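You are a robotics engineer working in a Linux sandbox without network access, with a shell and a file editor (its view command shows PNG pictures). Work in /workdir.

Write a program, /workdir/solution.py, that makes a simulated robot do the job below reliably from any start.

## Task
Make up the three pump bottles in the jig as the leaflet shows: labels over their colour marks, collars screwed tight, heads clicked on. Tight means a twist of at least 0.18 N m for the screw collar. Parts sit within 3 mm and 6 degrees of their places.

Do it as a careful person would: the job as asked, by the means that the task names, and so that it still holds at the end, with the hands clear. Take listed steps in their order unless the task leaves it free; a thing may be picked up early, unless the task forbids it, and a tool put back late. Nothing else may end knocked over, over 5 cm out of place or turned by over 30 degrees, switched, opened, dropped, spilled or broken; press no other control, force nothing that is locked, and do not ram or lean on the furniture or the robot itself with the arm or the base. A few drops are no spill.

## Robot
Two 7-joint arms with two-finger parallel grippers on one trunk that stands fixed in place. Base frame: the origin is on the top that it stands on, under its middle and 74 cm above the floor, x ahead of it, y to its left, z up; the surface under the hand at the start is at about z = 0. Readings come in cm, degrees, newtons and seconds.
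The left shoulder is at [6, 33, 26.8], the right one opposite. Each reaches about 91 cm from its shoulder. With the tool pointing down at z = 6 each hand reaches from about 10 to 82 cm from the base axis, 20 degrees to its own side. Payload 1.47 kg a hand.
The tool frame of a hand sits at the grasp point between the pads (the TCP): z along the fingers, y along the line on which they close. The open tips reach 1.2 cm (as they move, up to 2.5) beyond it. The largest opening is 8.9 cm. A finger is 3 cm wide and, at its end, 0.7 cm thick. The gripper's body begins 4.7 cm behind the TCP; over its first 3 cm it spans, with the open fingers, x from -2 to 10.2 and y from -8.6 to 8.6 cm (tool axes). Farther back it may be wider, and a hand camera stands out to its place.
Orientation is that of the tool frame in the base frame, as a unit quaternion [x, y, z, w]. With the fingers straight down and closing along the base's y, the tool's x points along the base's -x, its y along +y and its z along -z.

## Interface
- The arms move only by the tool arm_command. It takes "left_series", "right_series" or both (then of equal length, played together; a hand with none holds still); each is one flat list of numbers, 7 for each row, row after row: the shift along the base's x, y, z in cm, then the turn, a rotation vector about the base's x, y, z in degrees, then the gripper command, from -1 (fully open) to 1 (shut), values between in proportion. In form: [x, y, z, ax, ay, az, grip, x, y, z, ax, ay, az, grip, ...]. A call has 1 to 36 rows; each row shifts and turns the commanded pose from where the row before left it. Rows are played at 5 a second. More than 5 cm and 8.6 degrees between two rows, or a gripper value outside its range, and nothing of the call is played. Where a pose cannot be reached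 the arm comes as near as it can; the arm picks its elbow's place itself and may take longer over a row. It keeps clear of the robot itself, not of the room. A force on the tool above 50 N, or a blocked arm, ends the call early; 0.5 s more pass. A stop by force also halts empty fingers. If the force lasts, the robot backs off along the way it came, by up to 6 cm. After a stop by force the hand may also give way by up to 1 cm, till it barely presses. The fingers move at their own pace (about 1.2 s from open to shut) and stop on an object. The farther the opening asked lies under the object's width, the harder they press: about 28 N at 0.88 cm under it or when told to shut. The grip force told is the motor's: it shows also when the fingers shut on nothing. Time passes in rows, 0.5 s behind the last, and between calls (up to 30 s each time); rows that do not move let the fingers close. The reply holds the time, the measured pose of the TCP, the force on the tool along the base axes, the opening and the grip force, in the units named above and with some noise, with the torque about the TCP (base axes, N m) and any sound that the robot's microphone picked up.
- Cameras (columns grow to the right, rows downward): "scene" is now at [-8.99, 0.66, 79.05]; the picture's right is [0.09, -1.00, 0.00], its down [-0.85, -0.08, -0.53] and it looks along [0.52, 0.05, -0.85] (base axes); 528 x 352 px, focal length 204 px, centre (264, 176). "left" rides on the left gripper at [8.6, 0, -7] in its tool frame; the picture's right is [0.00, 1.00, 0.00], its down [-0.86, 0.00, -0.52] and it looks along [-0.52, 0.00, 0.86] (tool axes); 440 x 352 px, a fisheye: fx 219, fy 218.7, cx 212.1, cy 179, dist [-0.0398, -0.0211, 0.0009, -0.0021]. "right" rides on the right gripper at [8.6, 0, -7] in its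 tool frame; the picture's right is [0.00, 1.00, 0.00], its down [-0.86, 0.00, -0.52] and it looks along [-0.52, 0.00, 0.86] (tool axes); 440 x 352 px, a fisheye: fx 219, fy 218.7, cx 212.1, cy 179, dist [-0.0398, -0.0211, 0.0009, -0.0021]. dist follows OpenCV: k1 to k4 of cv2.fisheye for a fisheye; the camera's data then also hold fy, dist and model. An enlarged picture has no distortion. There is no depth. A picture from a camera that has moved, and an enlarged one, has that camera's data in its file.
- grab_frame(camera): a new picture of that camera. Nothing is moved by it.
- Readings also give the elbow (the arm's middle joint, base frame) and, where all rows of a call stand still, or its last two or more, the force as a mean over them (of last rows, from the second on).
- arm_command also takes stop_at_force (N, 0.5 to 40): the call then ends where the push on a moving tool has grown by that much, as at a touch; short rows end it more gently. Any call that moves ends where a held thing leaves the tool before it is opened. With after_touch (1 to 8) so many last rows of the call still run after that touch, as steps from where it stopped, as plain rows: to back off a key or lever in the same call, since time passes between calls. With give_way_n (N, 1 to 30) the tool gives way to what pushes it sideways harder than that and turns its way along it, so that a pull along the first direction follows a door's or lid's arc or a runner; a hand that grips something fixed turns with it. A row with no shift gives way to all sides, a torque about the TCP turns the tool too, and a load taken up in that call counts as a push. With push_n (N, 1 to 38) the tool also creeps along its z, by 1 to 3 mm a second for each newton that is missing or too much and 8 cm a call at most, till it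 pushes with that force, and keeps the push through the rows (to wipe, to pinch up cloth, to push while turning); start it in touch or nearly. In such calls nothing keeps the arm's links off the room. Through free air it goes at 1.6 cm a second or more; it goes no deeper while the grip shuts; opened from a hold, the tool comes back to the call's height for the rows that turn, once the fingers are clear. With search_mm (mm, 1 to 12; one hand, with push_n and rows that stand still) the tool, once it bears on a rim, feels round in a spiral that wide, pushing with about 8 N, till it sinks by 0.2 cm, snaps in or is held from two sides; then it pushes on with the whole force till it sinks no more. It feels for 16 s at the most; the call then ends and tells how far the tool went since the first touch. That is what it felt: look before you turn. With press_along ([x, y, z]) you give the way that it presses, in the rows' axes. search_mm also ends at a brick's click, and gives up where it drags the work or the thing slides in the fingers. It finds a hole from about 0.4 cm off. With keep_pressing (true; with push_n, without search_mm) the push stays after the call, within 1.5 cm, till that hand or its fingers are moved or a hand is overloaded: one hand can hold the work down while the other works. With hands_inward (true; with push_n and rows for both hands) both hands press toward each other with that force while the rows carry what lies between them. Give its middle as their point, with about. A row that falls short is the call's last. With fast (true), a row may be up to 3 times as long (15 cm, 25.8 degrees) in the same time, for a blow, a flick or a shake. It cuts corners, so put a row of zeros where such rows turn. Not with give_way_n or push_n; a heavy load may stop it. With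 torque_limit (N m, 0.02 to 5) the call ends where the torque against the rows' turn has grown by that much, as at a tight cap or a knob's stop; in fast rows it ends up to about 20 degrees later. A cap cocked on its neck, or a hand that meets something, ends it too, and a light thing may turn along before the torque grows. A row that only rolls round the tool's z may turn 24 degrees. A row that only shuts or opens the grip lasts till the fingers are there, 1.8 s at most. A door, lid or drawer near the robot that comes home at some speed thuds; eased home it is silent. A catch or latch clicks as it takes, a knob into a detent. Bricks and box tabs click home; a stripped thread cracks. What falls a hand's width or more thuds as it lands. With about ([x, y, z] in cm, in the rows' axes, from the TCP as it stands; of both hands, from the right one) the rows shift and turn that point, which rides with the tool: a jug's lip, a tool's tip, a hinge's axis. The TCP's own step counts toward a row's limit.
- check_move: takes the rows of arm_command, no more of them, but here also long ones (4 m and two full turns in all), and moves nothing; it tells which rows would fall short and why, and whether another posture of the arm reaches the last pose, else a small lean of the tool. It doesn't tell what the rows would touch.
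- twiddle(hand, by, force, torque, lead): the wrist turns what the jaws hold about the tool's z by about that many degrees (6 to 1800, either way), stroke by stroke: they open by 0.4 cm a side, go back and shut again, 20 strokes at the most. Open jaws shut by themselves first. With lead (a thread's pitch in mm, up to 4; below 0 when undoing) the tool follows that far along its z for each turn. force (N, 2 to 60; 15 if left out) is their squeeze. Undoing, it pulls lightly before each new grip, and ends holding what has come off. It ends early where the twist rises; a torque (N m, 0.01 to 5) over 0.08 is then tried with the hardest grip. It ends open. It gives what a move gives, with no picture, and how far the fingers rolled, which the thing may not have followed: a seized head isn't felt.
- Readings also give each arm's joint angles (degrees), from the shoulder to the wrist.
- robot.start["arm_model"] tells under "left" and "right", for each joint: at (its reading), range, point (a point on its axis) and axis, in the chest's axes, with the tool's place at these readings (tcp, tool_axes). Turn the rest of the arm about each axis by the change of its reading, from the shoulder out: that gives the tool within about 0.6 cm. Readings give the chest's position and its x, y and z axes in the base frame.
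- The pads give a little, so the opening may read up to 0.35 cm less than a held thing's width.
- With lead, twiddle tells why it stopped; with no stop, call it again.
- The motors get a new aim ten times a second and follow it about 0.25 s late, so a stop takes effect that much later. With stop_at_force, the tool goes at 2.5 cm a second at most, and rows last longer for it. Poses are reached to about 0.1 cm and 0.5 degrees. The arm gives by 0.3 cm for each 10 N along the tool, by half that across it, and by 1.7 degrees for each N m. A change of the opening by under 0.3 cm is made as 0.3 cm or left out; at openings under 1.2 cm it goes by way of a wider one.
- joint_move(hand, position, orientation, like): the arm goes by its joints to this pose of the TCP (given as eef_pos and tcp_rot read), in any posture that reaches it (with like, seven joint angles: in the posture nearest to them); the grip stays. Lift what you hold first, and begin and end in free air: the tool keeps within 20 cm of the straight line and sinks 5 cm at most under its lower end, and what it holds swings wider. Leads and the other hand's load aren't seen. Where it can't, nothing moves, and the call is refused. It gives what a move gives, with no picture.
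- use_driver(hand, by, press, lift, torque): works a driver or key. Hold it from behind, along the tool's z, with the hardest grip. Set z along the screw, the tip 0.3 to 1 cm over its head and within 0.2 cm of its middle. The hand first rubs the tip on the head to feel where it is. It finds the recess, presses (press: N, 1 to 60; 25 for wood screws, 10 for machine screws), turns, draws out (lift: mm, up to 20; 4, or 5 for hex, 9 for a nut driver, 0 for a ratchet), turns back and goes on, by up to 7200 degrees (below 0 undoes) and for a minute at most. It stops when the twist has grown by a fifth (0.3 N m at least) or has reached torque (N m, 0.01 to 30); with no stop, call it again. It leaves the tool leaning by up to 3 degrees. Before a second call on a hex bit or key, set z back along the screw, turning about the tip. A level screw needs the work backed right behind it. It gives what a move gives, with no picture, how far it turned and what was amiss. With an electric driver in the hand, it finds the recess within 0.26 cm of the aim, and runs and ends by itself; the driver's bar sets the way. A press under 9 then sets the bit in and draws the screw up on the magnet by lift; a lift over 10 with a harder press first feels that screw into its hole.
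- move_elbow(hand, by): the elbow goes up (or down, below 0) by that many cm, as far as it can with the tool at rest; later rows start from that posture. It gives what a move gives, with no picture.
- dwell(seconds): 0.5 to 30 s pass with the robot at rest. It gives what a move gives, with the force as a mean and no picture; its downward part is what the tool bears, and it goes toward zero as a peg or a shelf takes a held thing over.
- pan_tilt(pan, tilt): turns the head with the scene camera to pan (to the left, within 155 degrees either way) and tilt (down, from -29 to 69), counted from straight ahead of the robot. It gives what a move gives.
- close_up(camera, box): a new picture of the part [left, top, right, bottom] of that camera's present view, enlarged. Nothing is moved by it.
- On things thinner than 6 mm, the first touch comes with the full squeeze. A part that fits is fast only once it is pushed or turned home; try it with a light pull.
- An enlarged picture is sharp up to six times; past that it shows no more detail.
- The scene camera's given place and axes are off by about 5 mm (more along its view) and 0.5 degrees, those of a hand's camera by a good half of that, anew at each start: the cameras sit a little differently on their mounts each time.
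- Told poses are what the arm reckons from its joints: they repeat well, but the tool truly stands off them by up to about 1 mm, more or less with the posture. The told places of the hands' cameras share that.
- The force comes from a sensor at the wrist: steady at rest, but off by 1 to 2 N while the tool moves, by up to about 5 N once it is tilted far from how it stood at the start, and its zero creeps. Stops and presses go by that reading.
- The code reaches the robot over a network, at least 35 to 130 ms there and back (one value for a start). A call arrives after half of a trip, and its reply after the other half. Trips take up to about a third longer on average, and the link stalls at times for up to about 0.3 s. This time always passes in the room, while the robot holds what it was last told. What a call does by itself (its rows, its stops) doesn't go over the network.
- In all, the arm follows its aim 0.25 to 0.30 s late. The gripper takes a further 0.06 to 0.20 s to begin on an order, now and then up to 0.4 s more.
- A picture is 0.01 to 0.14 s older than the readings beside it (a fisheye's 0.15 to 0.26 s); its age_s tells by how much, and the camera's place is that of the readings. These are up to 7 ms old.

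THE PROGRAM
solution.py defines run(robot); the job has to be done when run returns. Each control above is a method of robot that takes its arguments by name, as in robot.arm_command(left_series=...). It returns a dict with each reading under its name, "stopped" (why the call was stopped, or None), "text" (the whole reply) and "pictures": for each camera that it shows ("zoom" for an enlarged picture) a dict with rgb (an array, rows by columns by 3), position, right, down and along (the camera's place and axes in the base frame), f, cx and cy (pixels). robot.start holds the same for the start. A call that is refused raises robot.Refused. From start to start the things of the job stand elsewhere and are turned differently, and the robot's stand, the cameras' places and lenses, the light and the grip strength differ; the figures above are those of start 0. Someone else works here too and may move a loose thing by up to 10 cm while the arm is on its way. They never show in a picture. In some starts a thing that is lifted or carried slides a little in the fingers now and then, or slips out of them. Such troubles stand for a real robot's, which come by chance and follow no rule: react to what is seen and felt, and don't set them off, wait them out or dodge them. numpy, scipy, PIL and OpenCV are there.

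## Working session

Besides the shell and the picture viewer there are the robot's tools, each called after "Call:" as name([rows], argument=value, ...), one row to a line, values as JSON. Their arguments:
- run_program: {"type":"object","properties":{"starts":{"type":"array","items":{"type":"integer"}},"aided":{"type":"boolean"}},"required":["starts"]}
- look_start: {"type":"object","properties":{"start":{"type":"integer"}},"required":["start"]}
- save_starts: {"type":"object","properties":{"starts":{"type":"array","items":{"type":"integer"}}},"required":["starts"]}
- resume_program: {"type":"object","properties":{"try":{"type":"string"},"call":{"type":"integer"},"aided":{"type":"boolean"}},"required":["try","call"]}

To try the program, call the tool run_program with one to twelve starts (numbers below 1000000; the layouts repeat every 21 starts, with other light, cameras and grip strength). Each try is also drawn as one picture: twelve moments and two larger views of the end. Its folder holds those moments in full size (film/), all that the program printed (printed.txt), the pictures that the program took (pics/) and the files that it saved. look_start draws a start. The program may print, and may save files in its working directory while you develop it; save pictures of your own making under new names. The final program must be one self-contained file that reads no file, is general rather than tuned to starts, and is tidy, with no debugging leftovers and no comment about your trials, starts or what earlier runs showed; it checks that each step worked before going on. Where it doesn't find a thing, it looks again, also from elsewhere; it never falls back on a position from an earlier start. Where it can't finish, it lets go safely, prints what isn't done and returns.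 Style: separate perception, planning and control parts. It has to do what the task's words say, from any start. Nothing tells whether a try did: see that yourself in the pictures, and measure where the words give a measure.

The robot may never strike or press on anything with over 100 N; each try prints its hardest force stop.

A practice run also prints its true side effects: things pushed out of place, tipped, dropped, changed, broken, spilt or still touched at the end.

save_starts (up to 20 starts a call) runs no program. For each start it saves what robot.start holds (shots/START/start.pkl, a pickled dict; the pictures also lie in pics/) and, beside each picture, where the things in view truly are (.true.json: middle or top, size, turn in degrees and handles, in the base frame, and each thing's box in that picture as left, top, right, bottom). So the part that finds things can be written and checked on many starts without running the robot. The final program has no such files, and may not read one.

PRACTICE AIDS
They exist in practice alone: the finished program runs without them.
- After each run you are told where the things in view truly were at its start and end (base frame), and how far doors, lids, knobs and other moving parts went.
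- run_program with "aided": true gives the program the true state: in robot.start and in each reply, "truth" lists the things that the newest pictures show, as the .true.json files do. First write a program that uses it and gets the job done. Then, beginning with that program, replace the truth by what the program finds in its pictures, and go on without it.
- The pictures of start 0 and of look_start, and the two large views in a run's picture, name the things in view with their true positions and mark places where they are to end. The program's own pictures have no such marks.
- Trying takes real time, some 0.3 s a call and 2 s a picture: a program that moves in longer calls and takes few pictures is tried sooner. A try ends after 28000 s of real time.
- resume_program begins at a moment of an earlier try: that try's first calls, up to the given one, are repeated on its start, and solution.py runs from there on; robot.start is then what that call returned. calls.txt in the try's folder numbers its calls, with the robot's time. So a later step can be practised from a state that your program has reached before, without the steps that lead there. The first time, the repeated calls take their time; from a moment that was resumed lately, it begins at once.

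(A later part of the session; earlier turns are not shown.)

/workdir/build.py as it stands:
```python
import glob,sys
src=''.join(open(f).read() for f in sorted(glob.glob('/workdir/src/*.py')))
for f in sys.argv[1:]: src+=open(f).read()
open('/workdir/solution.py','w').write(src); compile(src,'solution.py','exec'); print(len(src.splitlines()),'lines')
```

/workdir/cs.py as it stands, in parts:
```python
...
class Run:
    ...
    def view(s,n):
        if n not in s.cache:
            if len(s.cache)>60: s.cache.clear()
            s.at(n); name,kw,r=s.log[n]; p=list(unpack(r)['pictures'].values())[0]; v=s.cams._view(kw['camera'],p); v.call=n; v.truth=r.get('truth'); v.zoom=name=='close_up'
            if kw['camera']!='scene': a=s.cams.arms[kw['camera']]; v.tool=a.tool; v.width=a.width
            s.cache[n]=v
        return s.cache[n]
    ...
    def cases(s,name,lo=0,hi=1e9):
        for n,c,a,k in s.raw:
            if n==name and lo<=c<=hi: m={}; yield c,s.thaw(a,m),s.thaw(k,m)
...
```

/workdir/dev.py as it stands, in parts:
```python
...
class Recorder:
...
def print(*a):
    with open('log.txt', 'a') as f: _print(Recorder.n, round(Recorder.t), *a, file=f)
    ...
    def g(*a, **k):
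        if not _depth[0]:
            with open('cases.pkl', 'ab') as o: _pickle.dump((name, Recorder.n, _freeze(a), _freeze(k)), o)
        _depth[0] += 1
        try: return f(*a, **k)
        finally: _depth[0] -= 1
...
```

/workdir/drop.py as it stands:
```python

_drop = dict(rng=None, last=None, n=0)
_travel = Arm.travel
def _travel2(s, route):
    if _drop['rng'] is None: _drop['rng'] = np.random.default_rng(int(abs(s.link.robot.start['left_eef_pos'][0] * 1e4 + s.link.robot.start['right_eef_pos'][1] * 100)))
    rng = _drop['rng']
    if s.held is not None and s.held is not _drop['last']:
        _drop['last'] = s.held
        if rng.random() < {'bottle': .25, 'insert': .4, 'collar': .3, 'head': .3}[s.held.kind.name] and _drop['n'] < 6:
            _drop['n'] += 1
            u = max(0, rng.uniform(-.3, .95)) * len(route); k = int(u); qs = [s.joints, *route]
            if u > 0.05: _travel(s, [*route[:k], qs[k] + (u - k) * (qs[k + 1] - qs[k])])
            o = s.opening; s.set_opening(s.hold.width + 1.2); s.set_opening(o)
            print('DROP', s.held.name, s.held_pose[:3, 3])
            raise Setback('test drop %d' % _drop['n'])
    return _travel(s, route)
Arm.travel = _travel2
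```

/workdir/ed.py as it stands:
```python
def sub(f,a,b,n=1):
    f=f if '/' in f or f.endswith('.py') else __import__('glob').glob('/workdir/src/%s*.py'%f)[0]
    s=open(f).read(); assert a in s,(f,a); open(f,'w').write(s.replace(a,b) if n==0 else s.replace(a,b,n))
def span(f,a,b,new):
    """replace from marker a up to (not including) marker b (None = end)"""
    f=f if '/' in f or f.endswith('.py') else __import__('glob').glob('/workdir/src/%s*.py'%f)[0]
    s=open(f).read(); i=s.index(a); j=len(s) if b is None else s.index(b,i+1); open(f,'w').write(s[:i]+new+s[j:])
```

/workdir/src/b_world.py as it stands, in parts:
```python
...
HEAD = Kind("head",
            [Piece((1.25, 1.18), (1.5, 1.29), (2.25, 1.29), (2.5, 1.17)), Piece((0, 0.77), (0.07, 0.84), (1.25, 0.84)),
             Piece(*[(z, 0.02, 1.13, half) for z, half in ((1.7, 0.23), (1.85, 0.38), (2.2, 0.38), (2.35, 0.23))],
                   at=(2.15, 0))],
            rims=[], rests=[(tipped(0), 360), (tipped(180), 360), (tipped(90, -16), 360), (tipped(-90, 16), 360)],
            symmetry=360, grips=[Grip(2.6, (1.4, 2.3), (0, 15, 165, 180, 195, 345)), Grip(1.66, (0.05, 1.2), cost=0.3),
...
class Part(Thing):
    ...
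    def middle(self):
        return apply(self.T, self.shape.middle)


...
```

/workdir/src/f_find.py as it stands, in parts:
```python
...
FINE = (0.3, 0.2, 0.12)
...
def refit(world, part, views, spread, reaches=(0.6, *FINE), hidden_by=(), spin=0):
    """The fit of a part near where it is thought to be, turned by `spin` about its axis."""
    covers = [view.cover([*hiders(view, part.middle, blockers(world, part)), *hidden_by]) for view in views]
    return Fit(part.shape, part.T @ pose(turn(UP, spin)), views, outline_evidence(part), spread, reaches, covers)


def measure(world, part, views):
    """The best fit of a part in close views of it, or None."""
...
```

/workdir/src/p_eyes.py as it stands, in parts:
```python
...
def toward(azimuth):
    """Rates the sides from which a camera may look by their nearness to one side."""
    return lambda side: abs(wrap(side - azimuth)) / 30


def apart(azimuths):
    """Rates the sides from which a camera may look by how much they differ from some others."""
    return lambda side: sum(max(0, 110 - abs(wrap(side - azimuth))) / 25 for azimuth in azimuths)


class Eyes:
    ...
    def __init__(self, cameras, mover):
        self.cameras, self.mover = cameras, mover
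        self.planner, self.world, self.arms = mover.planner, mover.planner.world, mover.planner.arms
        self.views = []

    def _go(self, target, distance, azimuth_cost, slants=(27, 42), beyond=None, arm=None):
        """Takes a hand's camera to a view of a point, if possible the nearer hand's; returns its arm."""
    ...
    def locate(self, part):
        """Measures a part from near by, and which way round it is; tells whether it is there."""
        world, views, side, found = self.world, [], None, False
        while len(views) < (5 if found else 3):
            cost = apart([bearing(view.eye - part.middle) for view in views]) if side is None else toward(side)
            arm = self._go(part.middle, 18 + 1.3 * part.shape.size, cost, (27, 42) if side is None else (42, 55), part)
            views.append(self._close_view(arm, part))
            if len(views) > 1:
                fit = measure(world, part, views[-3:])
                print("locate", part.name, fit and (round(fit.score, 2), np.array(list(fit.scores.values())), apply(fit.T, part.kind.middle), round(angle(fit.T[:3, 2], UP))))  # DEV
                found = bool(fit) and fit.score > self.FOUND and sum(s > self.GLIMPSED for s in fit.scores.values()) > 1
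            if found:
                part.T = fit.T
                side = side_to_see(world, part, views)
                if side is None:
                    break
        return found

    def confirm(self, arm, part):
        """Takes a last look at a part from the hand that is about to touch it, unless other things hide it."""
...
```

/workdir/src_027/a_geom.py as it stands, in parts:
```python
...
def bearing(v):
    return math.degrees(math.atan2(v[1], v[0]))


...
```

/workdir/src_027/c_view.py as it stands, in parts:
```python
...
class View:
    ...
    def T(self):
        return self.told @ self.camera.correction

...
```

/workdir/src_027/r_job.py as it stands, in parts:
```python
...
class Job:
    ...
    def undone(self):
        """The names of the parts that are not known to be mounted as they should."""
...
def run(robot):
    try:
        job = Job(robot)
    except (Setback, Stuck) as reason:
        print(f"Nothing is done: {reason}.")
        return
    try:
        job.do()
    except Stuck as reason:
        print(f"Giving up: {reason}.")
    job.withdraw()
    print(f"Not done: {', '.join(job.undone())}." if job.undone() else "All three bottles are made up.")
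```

View /workdir/v/a.png

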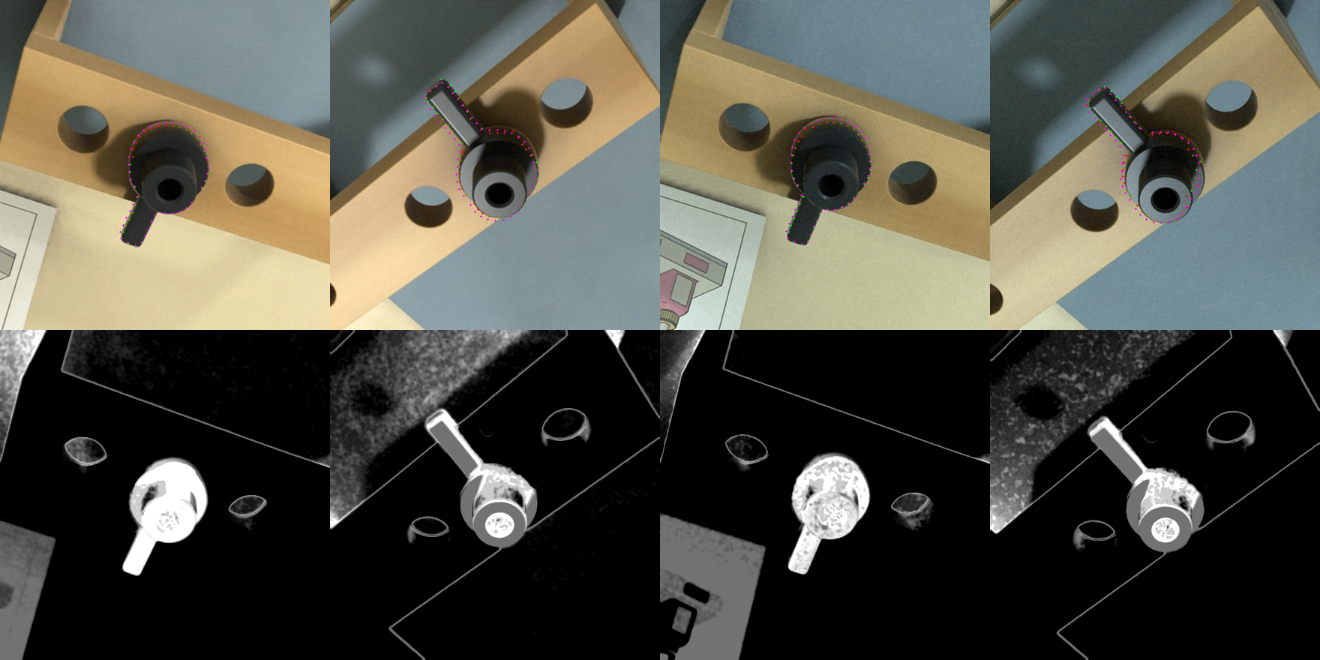

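```bash
cd /workdir && grep -H "locate" runs/02[4578]*/log.txt | grep -E "\(0\.(2[2-9]|3[0-9]?)," | sed -E 's/runs.//; s/.log.txt//; s/array//g' | grep -v 028_start70 | cut -c1-140
```

```text
025_start63:276 394 locate blue bottle (0.38, ([0.38, 0.38]), ([69.06, 32.22,  2.1 ]), 90)
025_start63:286 411 locate blue bottle (0.36, ([0.37, 0.34]), ([69.  , 32.28,  2.2 ]), 90)
025_start63:294 421 locate blue bottle (0.39, ([0.4 , 0.37]), ([69.01, 32.23,  2.13]), 90)
025_start63:305 440 locate blue bottle (0.37, ([0.37, 0.36]), ([69.03, 32.31,  2.18]), 90)
025_start63:313 450 locate blue bottle (0.36, ([0.4 , 0.33]), ([69.  , 32.21,  2.11]), 90)
025_start63:324 469 locate blue bottle (0.37, ([0.38, 0.36]), ([69.04, 32.28,  2.19]), 90)
025_start63:332 479 locate blue bottle (0.39, ([0.4 , 0.38]), ([69.01, 32.23,  2.17]), 90)
025_start64:314 441 locate insert (0.22, ([0.08, 0.27, 0.3 ]), ([ 43.02, -13.03,   6.16]), 84)
025_start64:323 455 locate insert (0.25, ([0.18, 0.42]), ([43.48, 21.27,  1.75]), 84)
025_start64:337 476 locate insert (0.22, ([0.22]), ([43.42, -3.  ,  6.17]), 84)
025_start66:688 961 locate insert (0.22, ([0.22]), ([30.24, -2.56,  6.17]), 84)
025_start66:733 1030 locate insert (0.32, ([0.14, 0.54]), ([41.29, 26.53,  8.28]), 7)
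025_start66:739 1040 locate insert (0.33, ([0.25, 0.55, 0.22]), ([41.12, 26.39,  8.76]), 7)
025_start66:746 1047 locate insert (0.35, ([0.24, 0.46]), ([40.4 , 26.42,  8.71]), 5)
025_start68:731 1081 locate insert (0.22, ([0.27, 0.14]), ([ 38.2 , -27.31,   6.17]), 84)
025_start68:742 1096 locate insert (0.24, ([0.3 , 0.15]), ([ 38.15, -22.46,   6.17]), 84)
025_start68:769 1137 locate insert (0.22, ([0.22]), ([ 28.69, -33.45,   6.17]), 84)
025_start68:825 1218 locate insert (0.23, ([0.19, 0.26]), ([ 29.88, -13.88,   6.16]), 84)
025_start68:831 1228 locate insert (0.23, ([0.19, 0.26]), ([ 29.88, -13.88,   6.16]), 84)
025_start68:885 1311 locate insert (0.29, ([0.29]), ([ 37.83, -21.21,   6.17]), 84)
025_start68:889 1316 locate insert (0.26, ([0.3 , 0.23]), ([ 38.05, -26.02,   6.17]), 84)
025_start68:907 1340 locate insert (0.22, ([0.11, 0.32]), ([ 38.17, -23.51,   6.17]), 84)
025_start68:918 1354 locate insert (0.38, ([0.38]), ([ 36.72, -14.7 ,   6.11]), 65)
025_start68:925 1362 locate insert (0.29, ([0.29]), ([ 37.28, -12.56,   6.17]), 84)
025_start68:961 1414 locate insert (0.3, ([0.28, 0.35]), ([ 38.3 , -27.73,   5.23]), 90)
025_start68:1047 1544 locate insert (0.22, ([0.11, 0.31]), ([ 38.18, -23.4 ,   6.17]), 84)
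025_start68:1051 1550 locate insert (0.29, ([0.21, 0.27, 0.44]), ([ 38.12, -23.  ,   5.43]), 87)
025_start68:1060 1564 locate insert (0.22, ([0.23, 0.22]), ([ 50.55, -36.45,   0.87]), 84)
025_start68:1085 1600 locate insert (0.24, ([0.24]), ([28.92, -7.37,  6.17]), 84)
025_start68:1216 1799 locate insert (0.29, ([0.29]), ([ 37.83, -21.21,   6.17]), 84)
025_start68:1220 1804 locate insert (0.29, ([0.26, 0.33]), ([ 37.8 , -26.91,   6.17]), 84)
025_start68:1238 1826 locate insert (0.22, ([0.37, 0.07]), ([ 37.95, -12.66,   6.16]), 84)
025_start68:1343 1982 locate insert (0.24, ([0.29, 0.16]), ([ 38.17, -27.68,   6.17]), 84)
025_start68:1365 2011 locate insert (0.22, ([0.09, 0.32]), ([ 38.05, -22.99,   6.16]), 84)
025_start68:1421 2090 locate insert (0.22, ([0.29, 0.13]), ([ 38.18, -26.84,   6.17]), 84)
025_start68:1427 2101 locate insert (0.28, ([0.25, 0.21, 0.43]), ([ 38.12, -22.96,   5.49]), 87)
025_start68:1504 2216 locate insert (0.3, ([0.3]), ([ 37.8 , -21.31,   6.17]), 84)
025_start68:1508 2221 locate insert (0.24, ([0.2 , 0.27]), ([ 37.96, -21.78,   6.17]), 84)
025_start68:1515 2229 locate insert (0.23, ([0.31, 0.14]), ([ 38.18, -25.47,   6.16]), 84)
025_start68:1595 2345 locate insert (0.23, ([0.28, 0.16]), ([ 38.16, -27.36,   6.17]), 84)
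025_start68:1608 2363 locate insert (0.28, ([0.28]), ([ 29.99, -11.15,   6.17]), 84)
025_start68:1612 2368 locate insert (0.22, ([0.21, 0.24]), ([ 30.24, -16.09,   6.17]), 84)
025_start68:1684 2476 locate insert (0.31, ([0.31]), ([ 38.07, -20.39,   6.17]), 84)
025_start68:1688 2482 locate insert (0.32, ([0.34, 0.31]), ([ 38.03, -25.97,   6.17]), 84)
025_start68:1695 2490 locate insert (0.25, ([0.13, 0.34]), ([ 38.17, -26.62,   6.16]), 84)
025_start68:1708 2509 locate insert (0.22, ([0.22, 0.22]), ([49.93, -7.71,  0.87]), 84)
025_start68:1712 2515 locate insert (0.23, ([0.28, 0.21, 0.22]), ([49.89, -7.94,  0.89]), 84)
025_start68:1826 2686 locate insert (0.33, ([0.33]), ([ 38.19, -25.43,   6.17]), 84)
025_start68:1833 2694 locate insert (0.24, ([0.34, 0.12]), ([ 38.19, -26.41,   6.17]), 84)
025_start68:1857 2728 locate insert (0.22, ([0.13, 0.29]), ([ 38.23, -27.06,   6.17]), 84)
025_start68:1881 2760 locate insert (0.31, ([0.27, 0.38]), ([ 38.12, -21.3 ,   5.57]), 86)
025_start68:1978 2904 locate insert (0.37, ([0.37]), ([ 31.  , -18.45,   6.17]), 84)
025_start68:2021 2963 locate insert (0.27, ([0.18, 0.24, 0.45]), ([ 38.08, -23.03,   5.53]), 87)
025_start68:2028 2972 locate insert (0.26, ([0.26]), ([ 37.8 , -28.22,   6.17]), 84)
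025_start68:2032 2977 locate insert (0.25, ([0.32, 0.19]), ([ 38.05, -28.83,   6.17]), 84)
025_start68:2051 3002 locate insert (0.23, ([0.23]), ([ 30.02, -33.62,   6.17]), 84)
025_start68:2102 3083 locate insert (0.34, ([0.34]), ([ 38.04, -22.59,   6.17]), 84)
025_start68:2119 3106 locate insert (0.28, ([0.35, 0.22]), ([ 38.17, -22.24,   5.59]), 86)
025_start68:2155 3158 locate insert (0.23, ([0.23]), ([30.87, -7.37,  6.17]), 84)
025_start68:2180 3189 locate insert (0.28, ([0.25, 0.22, 0.39]), ([ 38.24, -27.41,   5.25]), 90)
025_start68:2201 3219 locate insert (0.25, ([0.33, 0.14]), ([ 38.16, -24.79,   6.16]), 84)
025_start68:2262 3310 locate insert (0.29, ([0.29]), ([ 37.84, -21.15,   6.17]), 84)
025_start68:2266 3315 locate insert (0.24, ([0.2 , 0.28]), ([ 38.01, -21.85,   6.17]), 84)
025_start68:2318 3388 locate insert (0.24, ([0.29, 0.19]), ([ 30.15, -21.47,   6.16]), 84)
025_start70:339 480 locate pink bottle (0.23, ([0.23, 0.24]), ([43.7 , -3.6 ,  8.09]), 90)
025_start70:345 490 locate pink bottle (0.22, ([0.23, 0.22, 0.21]), ([ 43.78, -10.56,   8.18]), 90)
025_start71:1088 1794 locate head (0.28, ([0.31, 0.23]), ([53.24, -1.41,  1.29]), 90)
025_start73:352 495 locate insert (0.22, ([0.21, 0.23]), ([54.55, 17.47,  0.87]), 84)
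025_start73:365 514 locate insert (0.25, ([0.36, 0.16]), ([43.07, 12.36,  6.15]), 84)
025_start73:369 520 locate insert (0.22, ([0.35, 0.2 , 0.13]), ([42.99, 12.38,  6.15]), 84)
025_start73:387 543 locate insert (0.24, ([0.19, 0.28]), ([43.21, 10.63,  6.16]), 84)
025_start73:445 633 locate insert (0.22, ([0.21, 0.24]), ([54.6 , 17.36,  0.87]), 84)
025_start73:552 800 locate insert (0.22, ([0.26, 0.19]), ([54.55, 17.38,  0.87]), 84)
025_start73:577 836 locate insert (0.29, ([0.29]), ([43.21, -9.24,  6.17]), 84)
025_start73:582 844 locate insert (0.23, ([0.18, 0.27]), ([43.15, -1.8 ,  6.16]), 84)
025_start73:678 996 locate insert (0.22, ([0.25, 0.19]), ([54.54, 17.35,  0.87]), 84)
025_start73:691 1018 locate insert (0.23, ([0.2 , 0.28]), ([38.67,  7.29,  5.52]), 87)
025_start73:695 1023 locate insert (0.23, ([0.2 , 0.28]), ([38.67,  7.29,  5.52]), 87)
025_start73:717 1056 locate insert (0.22, ([0.11, 0.33]), ([35.  , -1.93,  6.16]), 84)
025_start73:826 1222 locate insert (0.22, ([0.18, 0.26]), ([54.56, 17.35,  0.87]), 84)
025_start73:851 1259 locate insert (0.22, ([0.14, 0.28]), ([43.2 , -0.05,  6.17]), 84)
025_start73:880 1305 locate insert (0.32, ([0.32]), ([43.28,  7.31,  6.17]), 84)
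025_start73:886 1314 locate insert (0.25, ([0.25, 0.26]), ([43.02, 12.77,  6.17]), 84)
025_start73:929 1378 locate insert (0.31, ([0.31, 0.32]), ([38.45, -0.32,  6.18]), 84)
025_start73:935 1388 locate insert (0.31, ([0.31, 0.32]), ([38.45, -0.32,  6.18]), 84)
025_start73:979 1460 locate insert (0.22, ([0.23, 0.21]), ([54.88, 13.38,  0.87]), 84)
025_start73:992 1479 locate insert (0.27, ([0.26, 0.28]), ([38.9 ,  6.92,  5.63]), 85)
025_start73:996 1484 locate insert (0.27, ([0.26, 0.28]), ([38.9 ,  6.92,  5.63]), 85)
025_start73:1021 1523 locate insert (0.26, ([0.26]), ([43.  , 12.83,  6.17]), 84)
025_start73:1027 1532 locate insert (0.25, ([0.23, 0.27]), ([42.85, 12.84,  6.17]), 84)
025_start73:1084 1615 locate insert (0.22, ([0.2 , 0.23]), ([54.55, 17.43,  0.87]), 84)
025_start73:1131 1693 locate insert (0.22, ([0.2 , 0.23]), ([54.86, 13.67,  0.87]), 84)
025_start73:1144 1712 locate insert (0.25, ([0.22, 0.3 ]), ([38.89,  6.92,  5.43]), 88)
025_start73:1148 1718 locate insert (0.25, ([0.22, 0.3 ]), ([38.89,  6.92,  5.43]), 88)
025_start73:1156 1729 locate insert (0.27, ([0.27]), ([43.23, -8.5 ,  6.17]), 84)
025_start73:1161 1736 locate insert (0.23, ([0.2 , 0.26]), ([42.98, -3.02,  6.17]), 84)
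025_start73:1168 1746 locate insert (0.23, ([0.31, 0.14]), ([43.2 ,  6.55,  6.16]), 84)
025_start73:1172 1752 locate insert (0.24, ([0.3 , 0.12, 0.29]), ([43.18,  6.52,  6.16]), 84)
025_start73:1236 1847 locate insert (0.26, ([0.26]), ([43.  , 11.82,  6.17]), 84)
025_start73:1240 1853 locate insert (0.23, ([0.2 , 0.26]), ([42.86, 12.62,  6.17]), 84)
025_start73:1296 1941 locate insert (0.22, ([0.25, 0.2 ]), ([54.57, 17.34,  0.87]), 84)
025_start73:1309 1960 locate insert (0.26, ([0.25, 0.28]), ([38.92,  6.9 ,  5.48]), 87)
025_start73:1313 1966 locate insert (0.26, ([0.25, 0.28]), ([38.92,  6.9 ,  5.48]), 87)
025_start73:1320 1974 locate insert (0.33, ([0.33]), ([43.26,  7.25,  6.17]), 84)
025_start73:1324 1979 locate insert (0.27, ([0.29, 0.24]), ([43.12,  7.63,  6.16]), 84)
025_start73:1332 1991 locate insert (0.3, ([0.3]), ([43.2 ,  1.01,  6.17]), 84)
025_start73:1335 1995 locate insert (0.28, ([0.37, 0.21]), ([42.82,  2.1 ,  6.17]), 84)
025_start80:350 481 locate insert (0.24, ([0.25, 0.23]), ([54.71, -5.58,  0.87]), 84)
025_start80:371 507 locate insert (0.23, ([0.45, 0.05]), ([44.75, -9.86,  1.77]), 84)
025_start80:393 537 locate insert (0.26, ([0.26]), ([35.32,  2.62,  6.17]), 84)
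025_start80:405 557 locate head (0.37, ([0.41, 0.33]), ([50.52, -8.19,  2.17]), 0)
025_start80:446 620 locate insert (0.28, ([0.28]), ([43.09, -0.45,  6.17]), 84)
025_start80:450 625 locate insert (0.25, ([0.18, 0.35]), ([42.76, -3.68,  6.17]), 84)
025_start80:457 633 locate insert (0.32, ([0.32]), ([43.07, -2.03,  6.17]), 84)
025_start80:460 637 locate insert (0.26, ([0.29, 0.23]), ([42.97,  2.68,  6.17]), 84)
025_start80:467 647 locate insert (0.32, ([0.32]), ([ 43.02, -12.82,   6.17]), 84)
025_start80:471 652 locate insert (0.23, ([0.37, 0.13]), ([42.76, -9.2 ,  6.16]), 84)
025_start80:582 815 locate insert (0.3, ([0.3]), ([42.99, -6.61,  6.17]), 84)
025_start80:586 820 locate insert (0.26, ([0.18, 0.36]), ([42.76, -3.81,  6.17]), 84)
025_start80:593 828 locate insert (0.3, ([0.3]), ([43.04, -1.97,  6.17]), 84)
025_start80:596 832 locate insert (0.25, ([0.2, 0.3]), ([42.96,  2.7 ,  6.17]), 84)
025_start80:603 840 locate insert (0.26, ([0.18, 0.32]), ([ 43.  , -12.54,   6.17]), 84)
025_start80:614 855 locate insert (0.25, ([0.45, 0.03]), ([44.1 , -9.4 ,  1.77]), 84)
025_start80:620 864 locate insert (0.25, ([0.45, 0.03]), ([44.1 , -9.4 ,  1.77]), 84)
025_start80:679 952 locate insert (0.32, ([0.32]), ([35.49,  1.54,  6.17]), 84)
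025_start80:752 1056 locate insert (0.37, ([0.37]), ([42.88, -5.37,  6.17]), 84)
025_start80:759 1064 locate insert (0.33, ([0.33]), ([42.94, -6.29,  6.17]), 84)
025_start80:862 1210 locate head (0.26, ([0.4 , 0.2 , 0.17]), ([49.66, -8.2 ,  2.16]), 0)
025_start80:968 1367 locate insert (0.25, ([0.18, 0.3 ]), ([ 42.99, -12.64,   6.17]), 84)
025_start80:983 1386 locate insert (0.25, ([0.15, 0.25, 0.35]), ([ 42.86, -12.75,   6.16]), 84)
025_start80:1143 1619 locate insert (0.26, ([0.31, 0.18]), ([ 42.98, -12.72,   6.17]), 84)
025_start80:1154 1633 locate insert (0.24, ([0.52, 0.11]), ([42.66, -6.38,  6.17]), 84)
025_start80:1165 1646 locate insert (0.23, ([0.21, 0.24]), ([43.09, -3.81,  6.16]), 84)
025_start80:1211 1712 locate head (0.25, ([0.44, 0.14, 0.17]), ([49.62, -8.26,  2.16]), 0)
025_start80:1303 1843 locate insert (0.29, ([0.29]), ([ 42.97, -10.68,   6.17]), 84)
025_start80:1381 1962 locate insert (0.23, ([0.26, 0.2 ]), ([43.11, -3.1 ,  6.16]), 84)
025_start80:1396 1982 locate insert (0.24, ([0.12, 0.33, 0.26]), ([ 42.86, -12.7 ,   6.16]), 84)
025_start80:1403 1990 locate insert (0.23, ([0.13, 0.3 ]), ([43.  ,  0.79,  6.17]), 84)
025_start80:1439 2042 locate head (0.34, ([0.18, 0.49]), ([49.67, -8.28,  2.14]), 0)
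025_start80:1443 2047 locate head (0.27, ([0.14, 0.18, 0.49]), ([49.66, -8.27,  2.16]), 0)
025_start80:1576 2242 locate insert (0.25, ([0.3 , 0.18]), ([ 42.98, -12.69,   6.17]), 84)
025_start80:1587 2256 locate insert (0.33, ([0.33]), ([43.02, -2.06,  6.17]), 84)
025_start80:1590 2261 locate insert (0.22, ([0.29, 0.17]), ([42.73, -1.71,  6.17]), 84)
025_start80:1597 2269 locate insert (0.29, ([0.29]), ([43.06,  0.07,  6.17]), 84)
025_start80:1601 2274 locate insert (0.26, ([0.2 , 0.34]), ([42.78, -4.  ,  6.17]), 84)
025_start80:1713 2439 locate insert (0.25, ([0.31, 0.18]), ([ 43.01, -12.72,   6.17]), 84)
025_start80:1724 2455 locate insert (0.31, ([0.31, 0.32]), ([43.1 , -3.7 ,  5.33]), 90)
025_start81:634 995 locate collar (0.31, ([0.38, 0.24]), ([ 31.18, -39.79,   0.87]), 98)
025_start81:637 998 locate collar (0.3, ([0.37, 0.38, 0.15]), ([ 31.58, -39.79,   1.59]), 90)
025_start81:742 1160 locate collar (0.25, ([0.33, 0.16]), ([ 30.03, -39.82,   1.59]), 90)
025_start81:745 1164 locate collar (0.22, ([0.34, 0.17, 0.16]), ([ 30.03, -39.82,   1.59]), 90)
025_start81:856 1337 locate collar (0.25, ([0.35, 0.15]), ([ 30.05, -39.81,   1.59]), 90)
025_start81:859 1341 locate collar (0.22, ([0.33, 0.17, 0.18]), ([ 30.05, -39.83,   1.59]), 90)
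025_start81:1020 1598 locate collar (0.23, ([0.15, 0.31]), ([ 30.04, -39.82,   1.59]), 90)
025_start81:1182 1854 locate collar (0.25, ([0.15, 0.34]), ([ 30.06, -39.81,   1.59]), 90)
025_start81:1185 1858 locate collar (0.22, ([0.18, 0.16, 0.31]), ([ 30.06, -39.83,   1.59]), 90)
025_start81:1300 2030 locate collar (0.24, ([0.34, 0.14]), ([ 30.02, -39.81,   1.59]), 90)
025_start81:1303 2033 locate collar (0.22, ([0.32, 0.15, 0.18]), ([ 30.02, -39.82,   1.59]), 90)
027_start88:762 1320 locate head (0.38, ([0.53, 0.24]), ([45.88, 18.48, 11.56]), 180)
027_start92:575 1007 locate head (0.36, ([0.19, 0.55]), ([45.86,  8.52, 11.54]), 180)
028_start64:578 814 locate insert (0.39, ([0.37, 0.41]), ([41.33, -1.97,  6.13]), 84)
028_start80:358 486 locate insert (0.22, ([0.22, 0.23]), ([ 55.06, -21.34,   0.88]), 84)
028_start80:386 526 locate head (0.35, ([0.38, 0.29]), ([51.39, -9.43,  1.44]), 164)
028_start80:531 743 locate insert (0.23, ([0.22, 0.23]), ([ 54.75, -21.53,   1.77]), 84)
028_start80:637 900 locate insert (0.27, ([0.29, 0.25]), ([ 54.94, -20.81,   0.87]), 84)
028_start80:745 1057 locate insert (0.26, ([0.25, 0.26]), ([ 54.88, -20.62,   0.87]), 84)
028_start80:797 1132 locate insert (0.23, ([0.24, 0.22]), ([ 55.08, -17.98,   0.87]), 84)
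028_start80:869 1244 locate insert (0.26, ([0.25, 0.27]), ([ 54.9 , -20.79,   0.87]), 84)
028_start80:977 1397 locate insert (0.27, ([0.28, 0.26]), ([ 54.86, -20.74,   0.87]), 84)
028_start80:1085 1552 locate insert (0.23, ([0.22, 0.24]), ([ 55.17, -21.51,   0.86]), 84)
028_start81:954 1500 locate head (0.24, ([0.24]), ([ 49.75, -11.5 ,   1.29]), 90)
028_start95:582 799 locate insert (0.27, ([0.15, 0.32]), ([32.92, -0.8 ,  1.77]), 84)
```

```bash
cd /workdir && cat > t68.py <<'E'
from cs import *
for run in ('027_start88','027_start92','027_start82','028_start76','028_start97'):
  R=Run(run)
  for c,(W,part,views),k in R.cases('measure'):
    if part.kind is not HEAD or part.propped or part.tilt<150: continue
    f=measure(W,part,views); part.T=f.T; g=refit(W,part,views,(1,1,.5,.2,.2,10),FINE); s=[refit(W,part,[v],(.15,.15,.05,.2,.2,3),FINE) for v in views]
    print(run,c,'z %.1f'%part.middle[2],'%.2f free %.2f'%(f.score,g.score),g.T[:3,3]-f.T[:3,3],[v.camera.name[0] for v in views],np.array([x.score for x in s]),*[x.T[:2,3]-f.T[:2,3] for x in s])
E
python3 t68.py
```

```text
027_start88 92 z 1.3 0.46 free 0.47 [ 0. -0.  0.] ['r', 'r'] [0.5  0.59] [-0.07  0.04] [ 0.02 -0.02]
027_start88 728 z 1.3 0.50 free 0.51 [-0.01  0.    0.03] ['l', 'l'] [0.57 0.57] [0.01 0.02] [ 0.05 -0.08]
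027_start88 762 z 11.6 0.38 free 0.39 [-0.02 -0.01  0.04] ['l', 'l'] [0.54 0.45] [0.01 0.  ] [-0.01 -0.13]
027_start88 966 z 2.1 0.60 free 0.66 [ 0.02 -0.03 -0.12] ['l', 'r'] [0.61 0.76] [ 0.06 -0.  ] [-0.02 -0.  ]
027_start88 973 z 2.2 0.52 free 0.54 [ 0.01 -0.    0.07] ['r', 'r'] [0.63 0.66] [-0.08 -0.07] [0.   0.02]
027_start88 1013 z 11.6 0.43 free 0.46 [-0.04 -0.01  0.12] ['l', 'l'] [0.56 0.6 ] [-0.02  0.05] [ 0.08 -0.05]
027_start92 534 z 1.2 0.61 free 0.63 [-0.   -0.01 -0.05] ['r', 'r'] [0.58 0.67] [0.04 0.01] [-0.01 -0.  ]
027_start92 575 z 11.5 0.37 free 0.41 [ 0.16  0.06 -0.28] ['l', 'l'] [0.57 0.46] [0.01 0.  ] [-0.11 -0.11]
027_start92 579 z 11.6 0.40 free 0.41 [0.01 0.02 0.05] ['l', 'l', 'l'] [0.56 0.45 0.62] [-0.05  0.09] [-0.13 -0.04] [ 0.02 -0.02]
027_start82 91 z 1.2 0.58 free 0.58 [-0.   -0.   -0.01] ['r', 'r'] [0.64 0.56] [ 0.01 -0.02] [-0.01  0.01]
027_start82 440 z 1.2 0.58 free 0.58 [-0.   -0.01 -0.04] ['r', 'r'] [0.6 0.6] [ 0.01 -0.01] [-0.04  0.01]
027_start82 623 z 1.3 0.58 free 0.59 [ 0.   -0.    0.03] ['l', 'l'] [0.6  0.59] [ 0.01 -0.01] [-0.01  0.01]
027_start82 653 z 11.6 0.63 free 0.64 [0.   0.   0.01] ['l', 'l'] [0.64 0.63] [-0.   -0.01] [0.   0.01]
027_start82 713 z 11.6 0.56 free 0.56 [0.   0.01 0.02] ['l', 'l'] [0.5  0.62] [-0.01  0.01] [ 0. -0.]
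028_start76 1475 z 1.3 0.56 free 0.57 [ 0.01 -0.    0.03] ['r', 'r'] [0.64 0.58] [-0.02 -0.01] [0.03 0.04]
028_start76 1515 z 11.5 0.59 free 0.59 [-0.   -0.   -0.01] ['l', 'l'] [0.52 0.65] [-0.   -0.01] [-0.    0.01]
```

```bash
cd /workdir && cat > e3.py <<'E'
from ed import *
sub('p_','''        self.views = []

''','''        self.views, self.missed = [], set()

''')
sub('p_','''        """Measures a part from near by, and which way round it is; tells whether it is there."""
        world, views, side, found = self.world, [], None, False
''','''        """Measures a part from near by, and which way round it is; tells whether it is there.

        Once such a part has been missed, the sides from which it is looked at vary.
        """
        world, views, side, found = self.world, [], None, False
        shunned = [self.planner.random.uniform(0, 360)] if part.name in self.missed else []
''')
sub('p_','''cost = apart([bearing(view.eye - part.middle) for view in views]) if side is None else toward(side)''','''cost = apart([bearing(view.eye - part.middle) for view in views] or shunned) if side is None else toward(side)''')
sub('p_','''                if side is None:
                    break
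        return found''','''                if side is None:
                    break
        if not found:
            self.missed.add(part.name)
        return found''')
sub('r_','''print(f"Not done: {', '.join(job.undone())}."''','''print(f"Not done: the mounting of {', '.join(job.undone())}."''')
E
python3 e3.py; cp -r src src_028b; python3 build.py dev.py drop.py
```

```text
2847 lines
```

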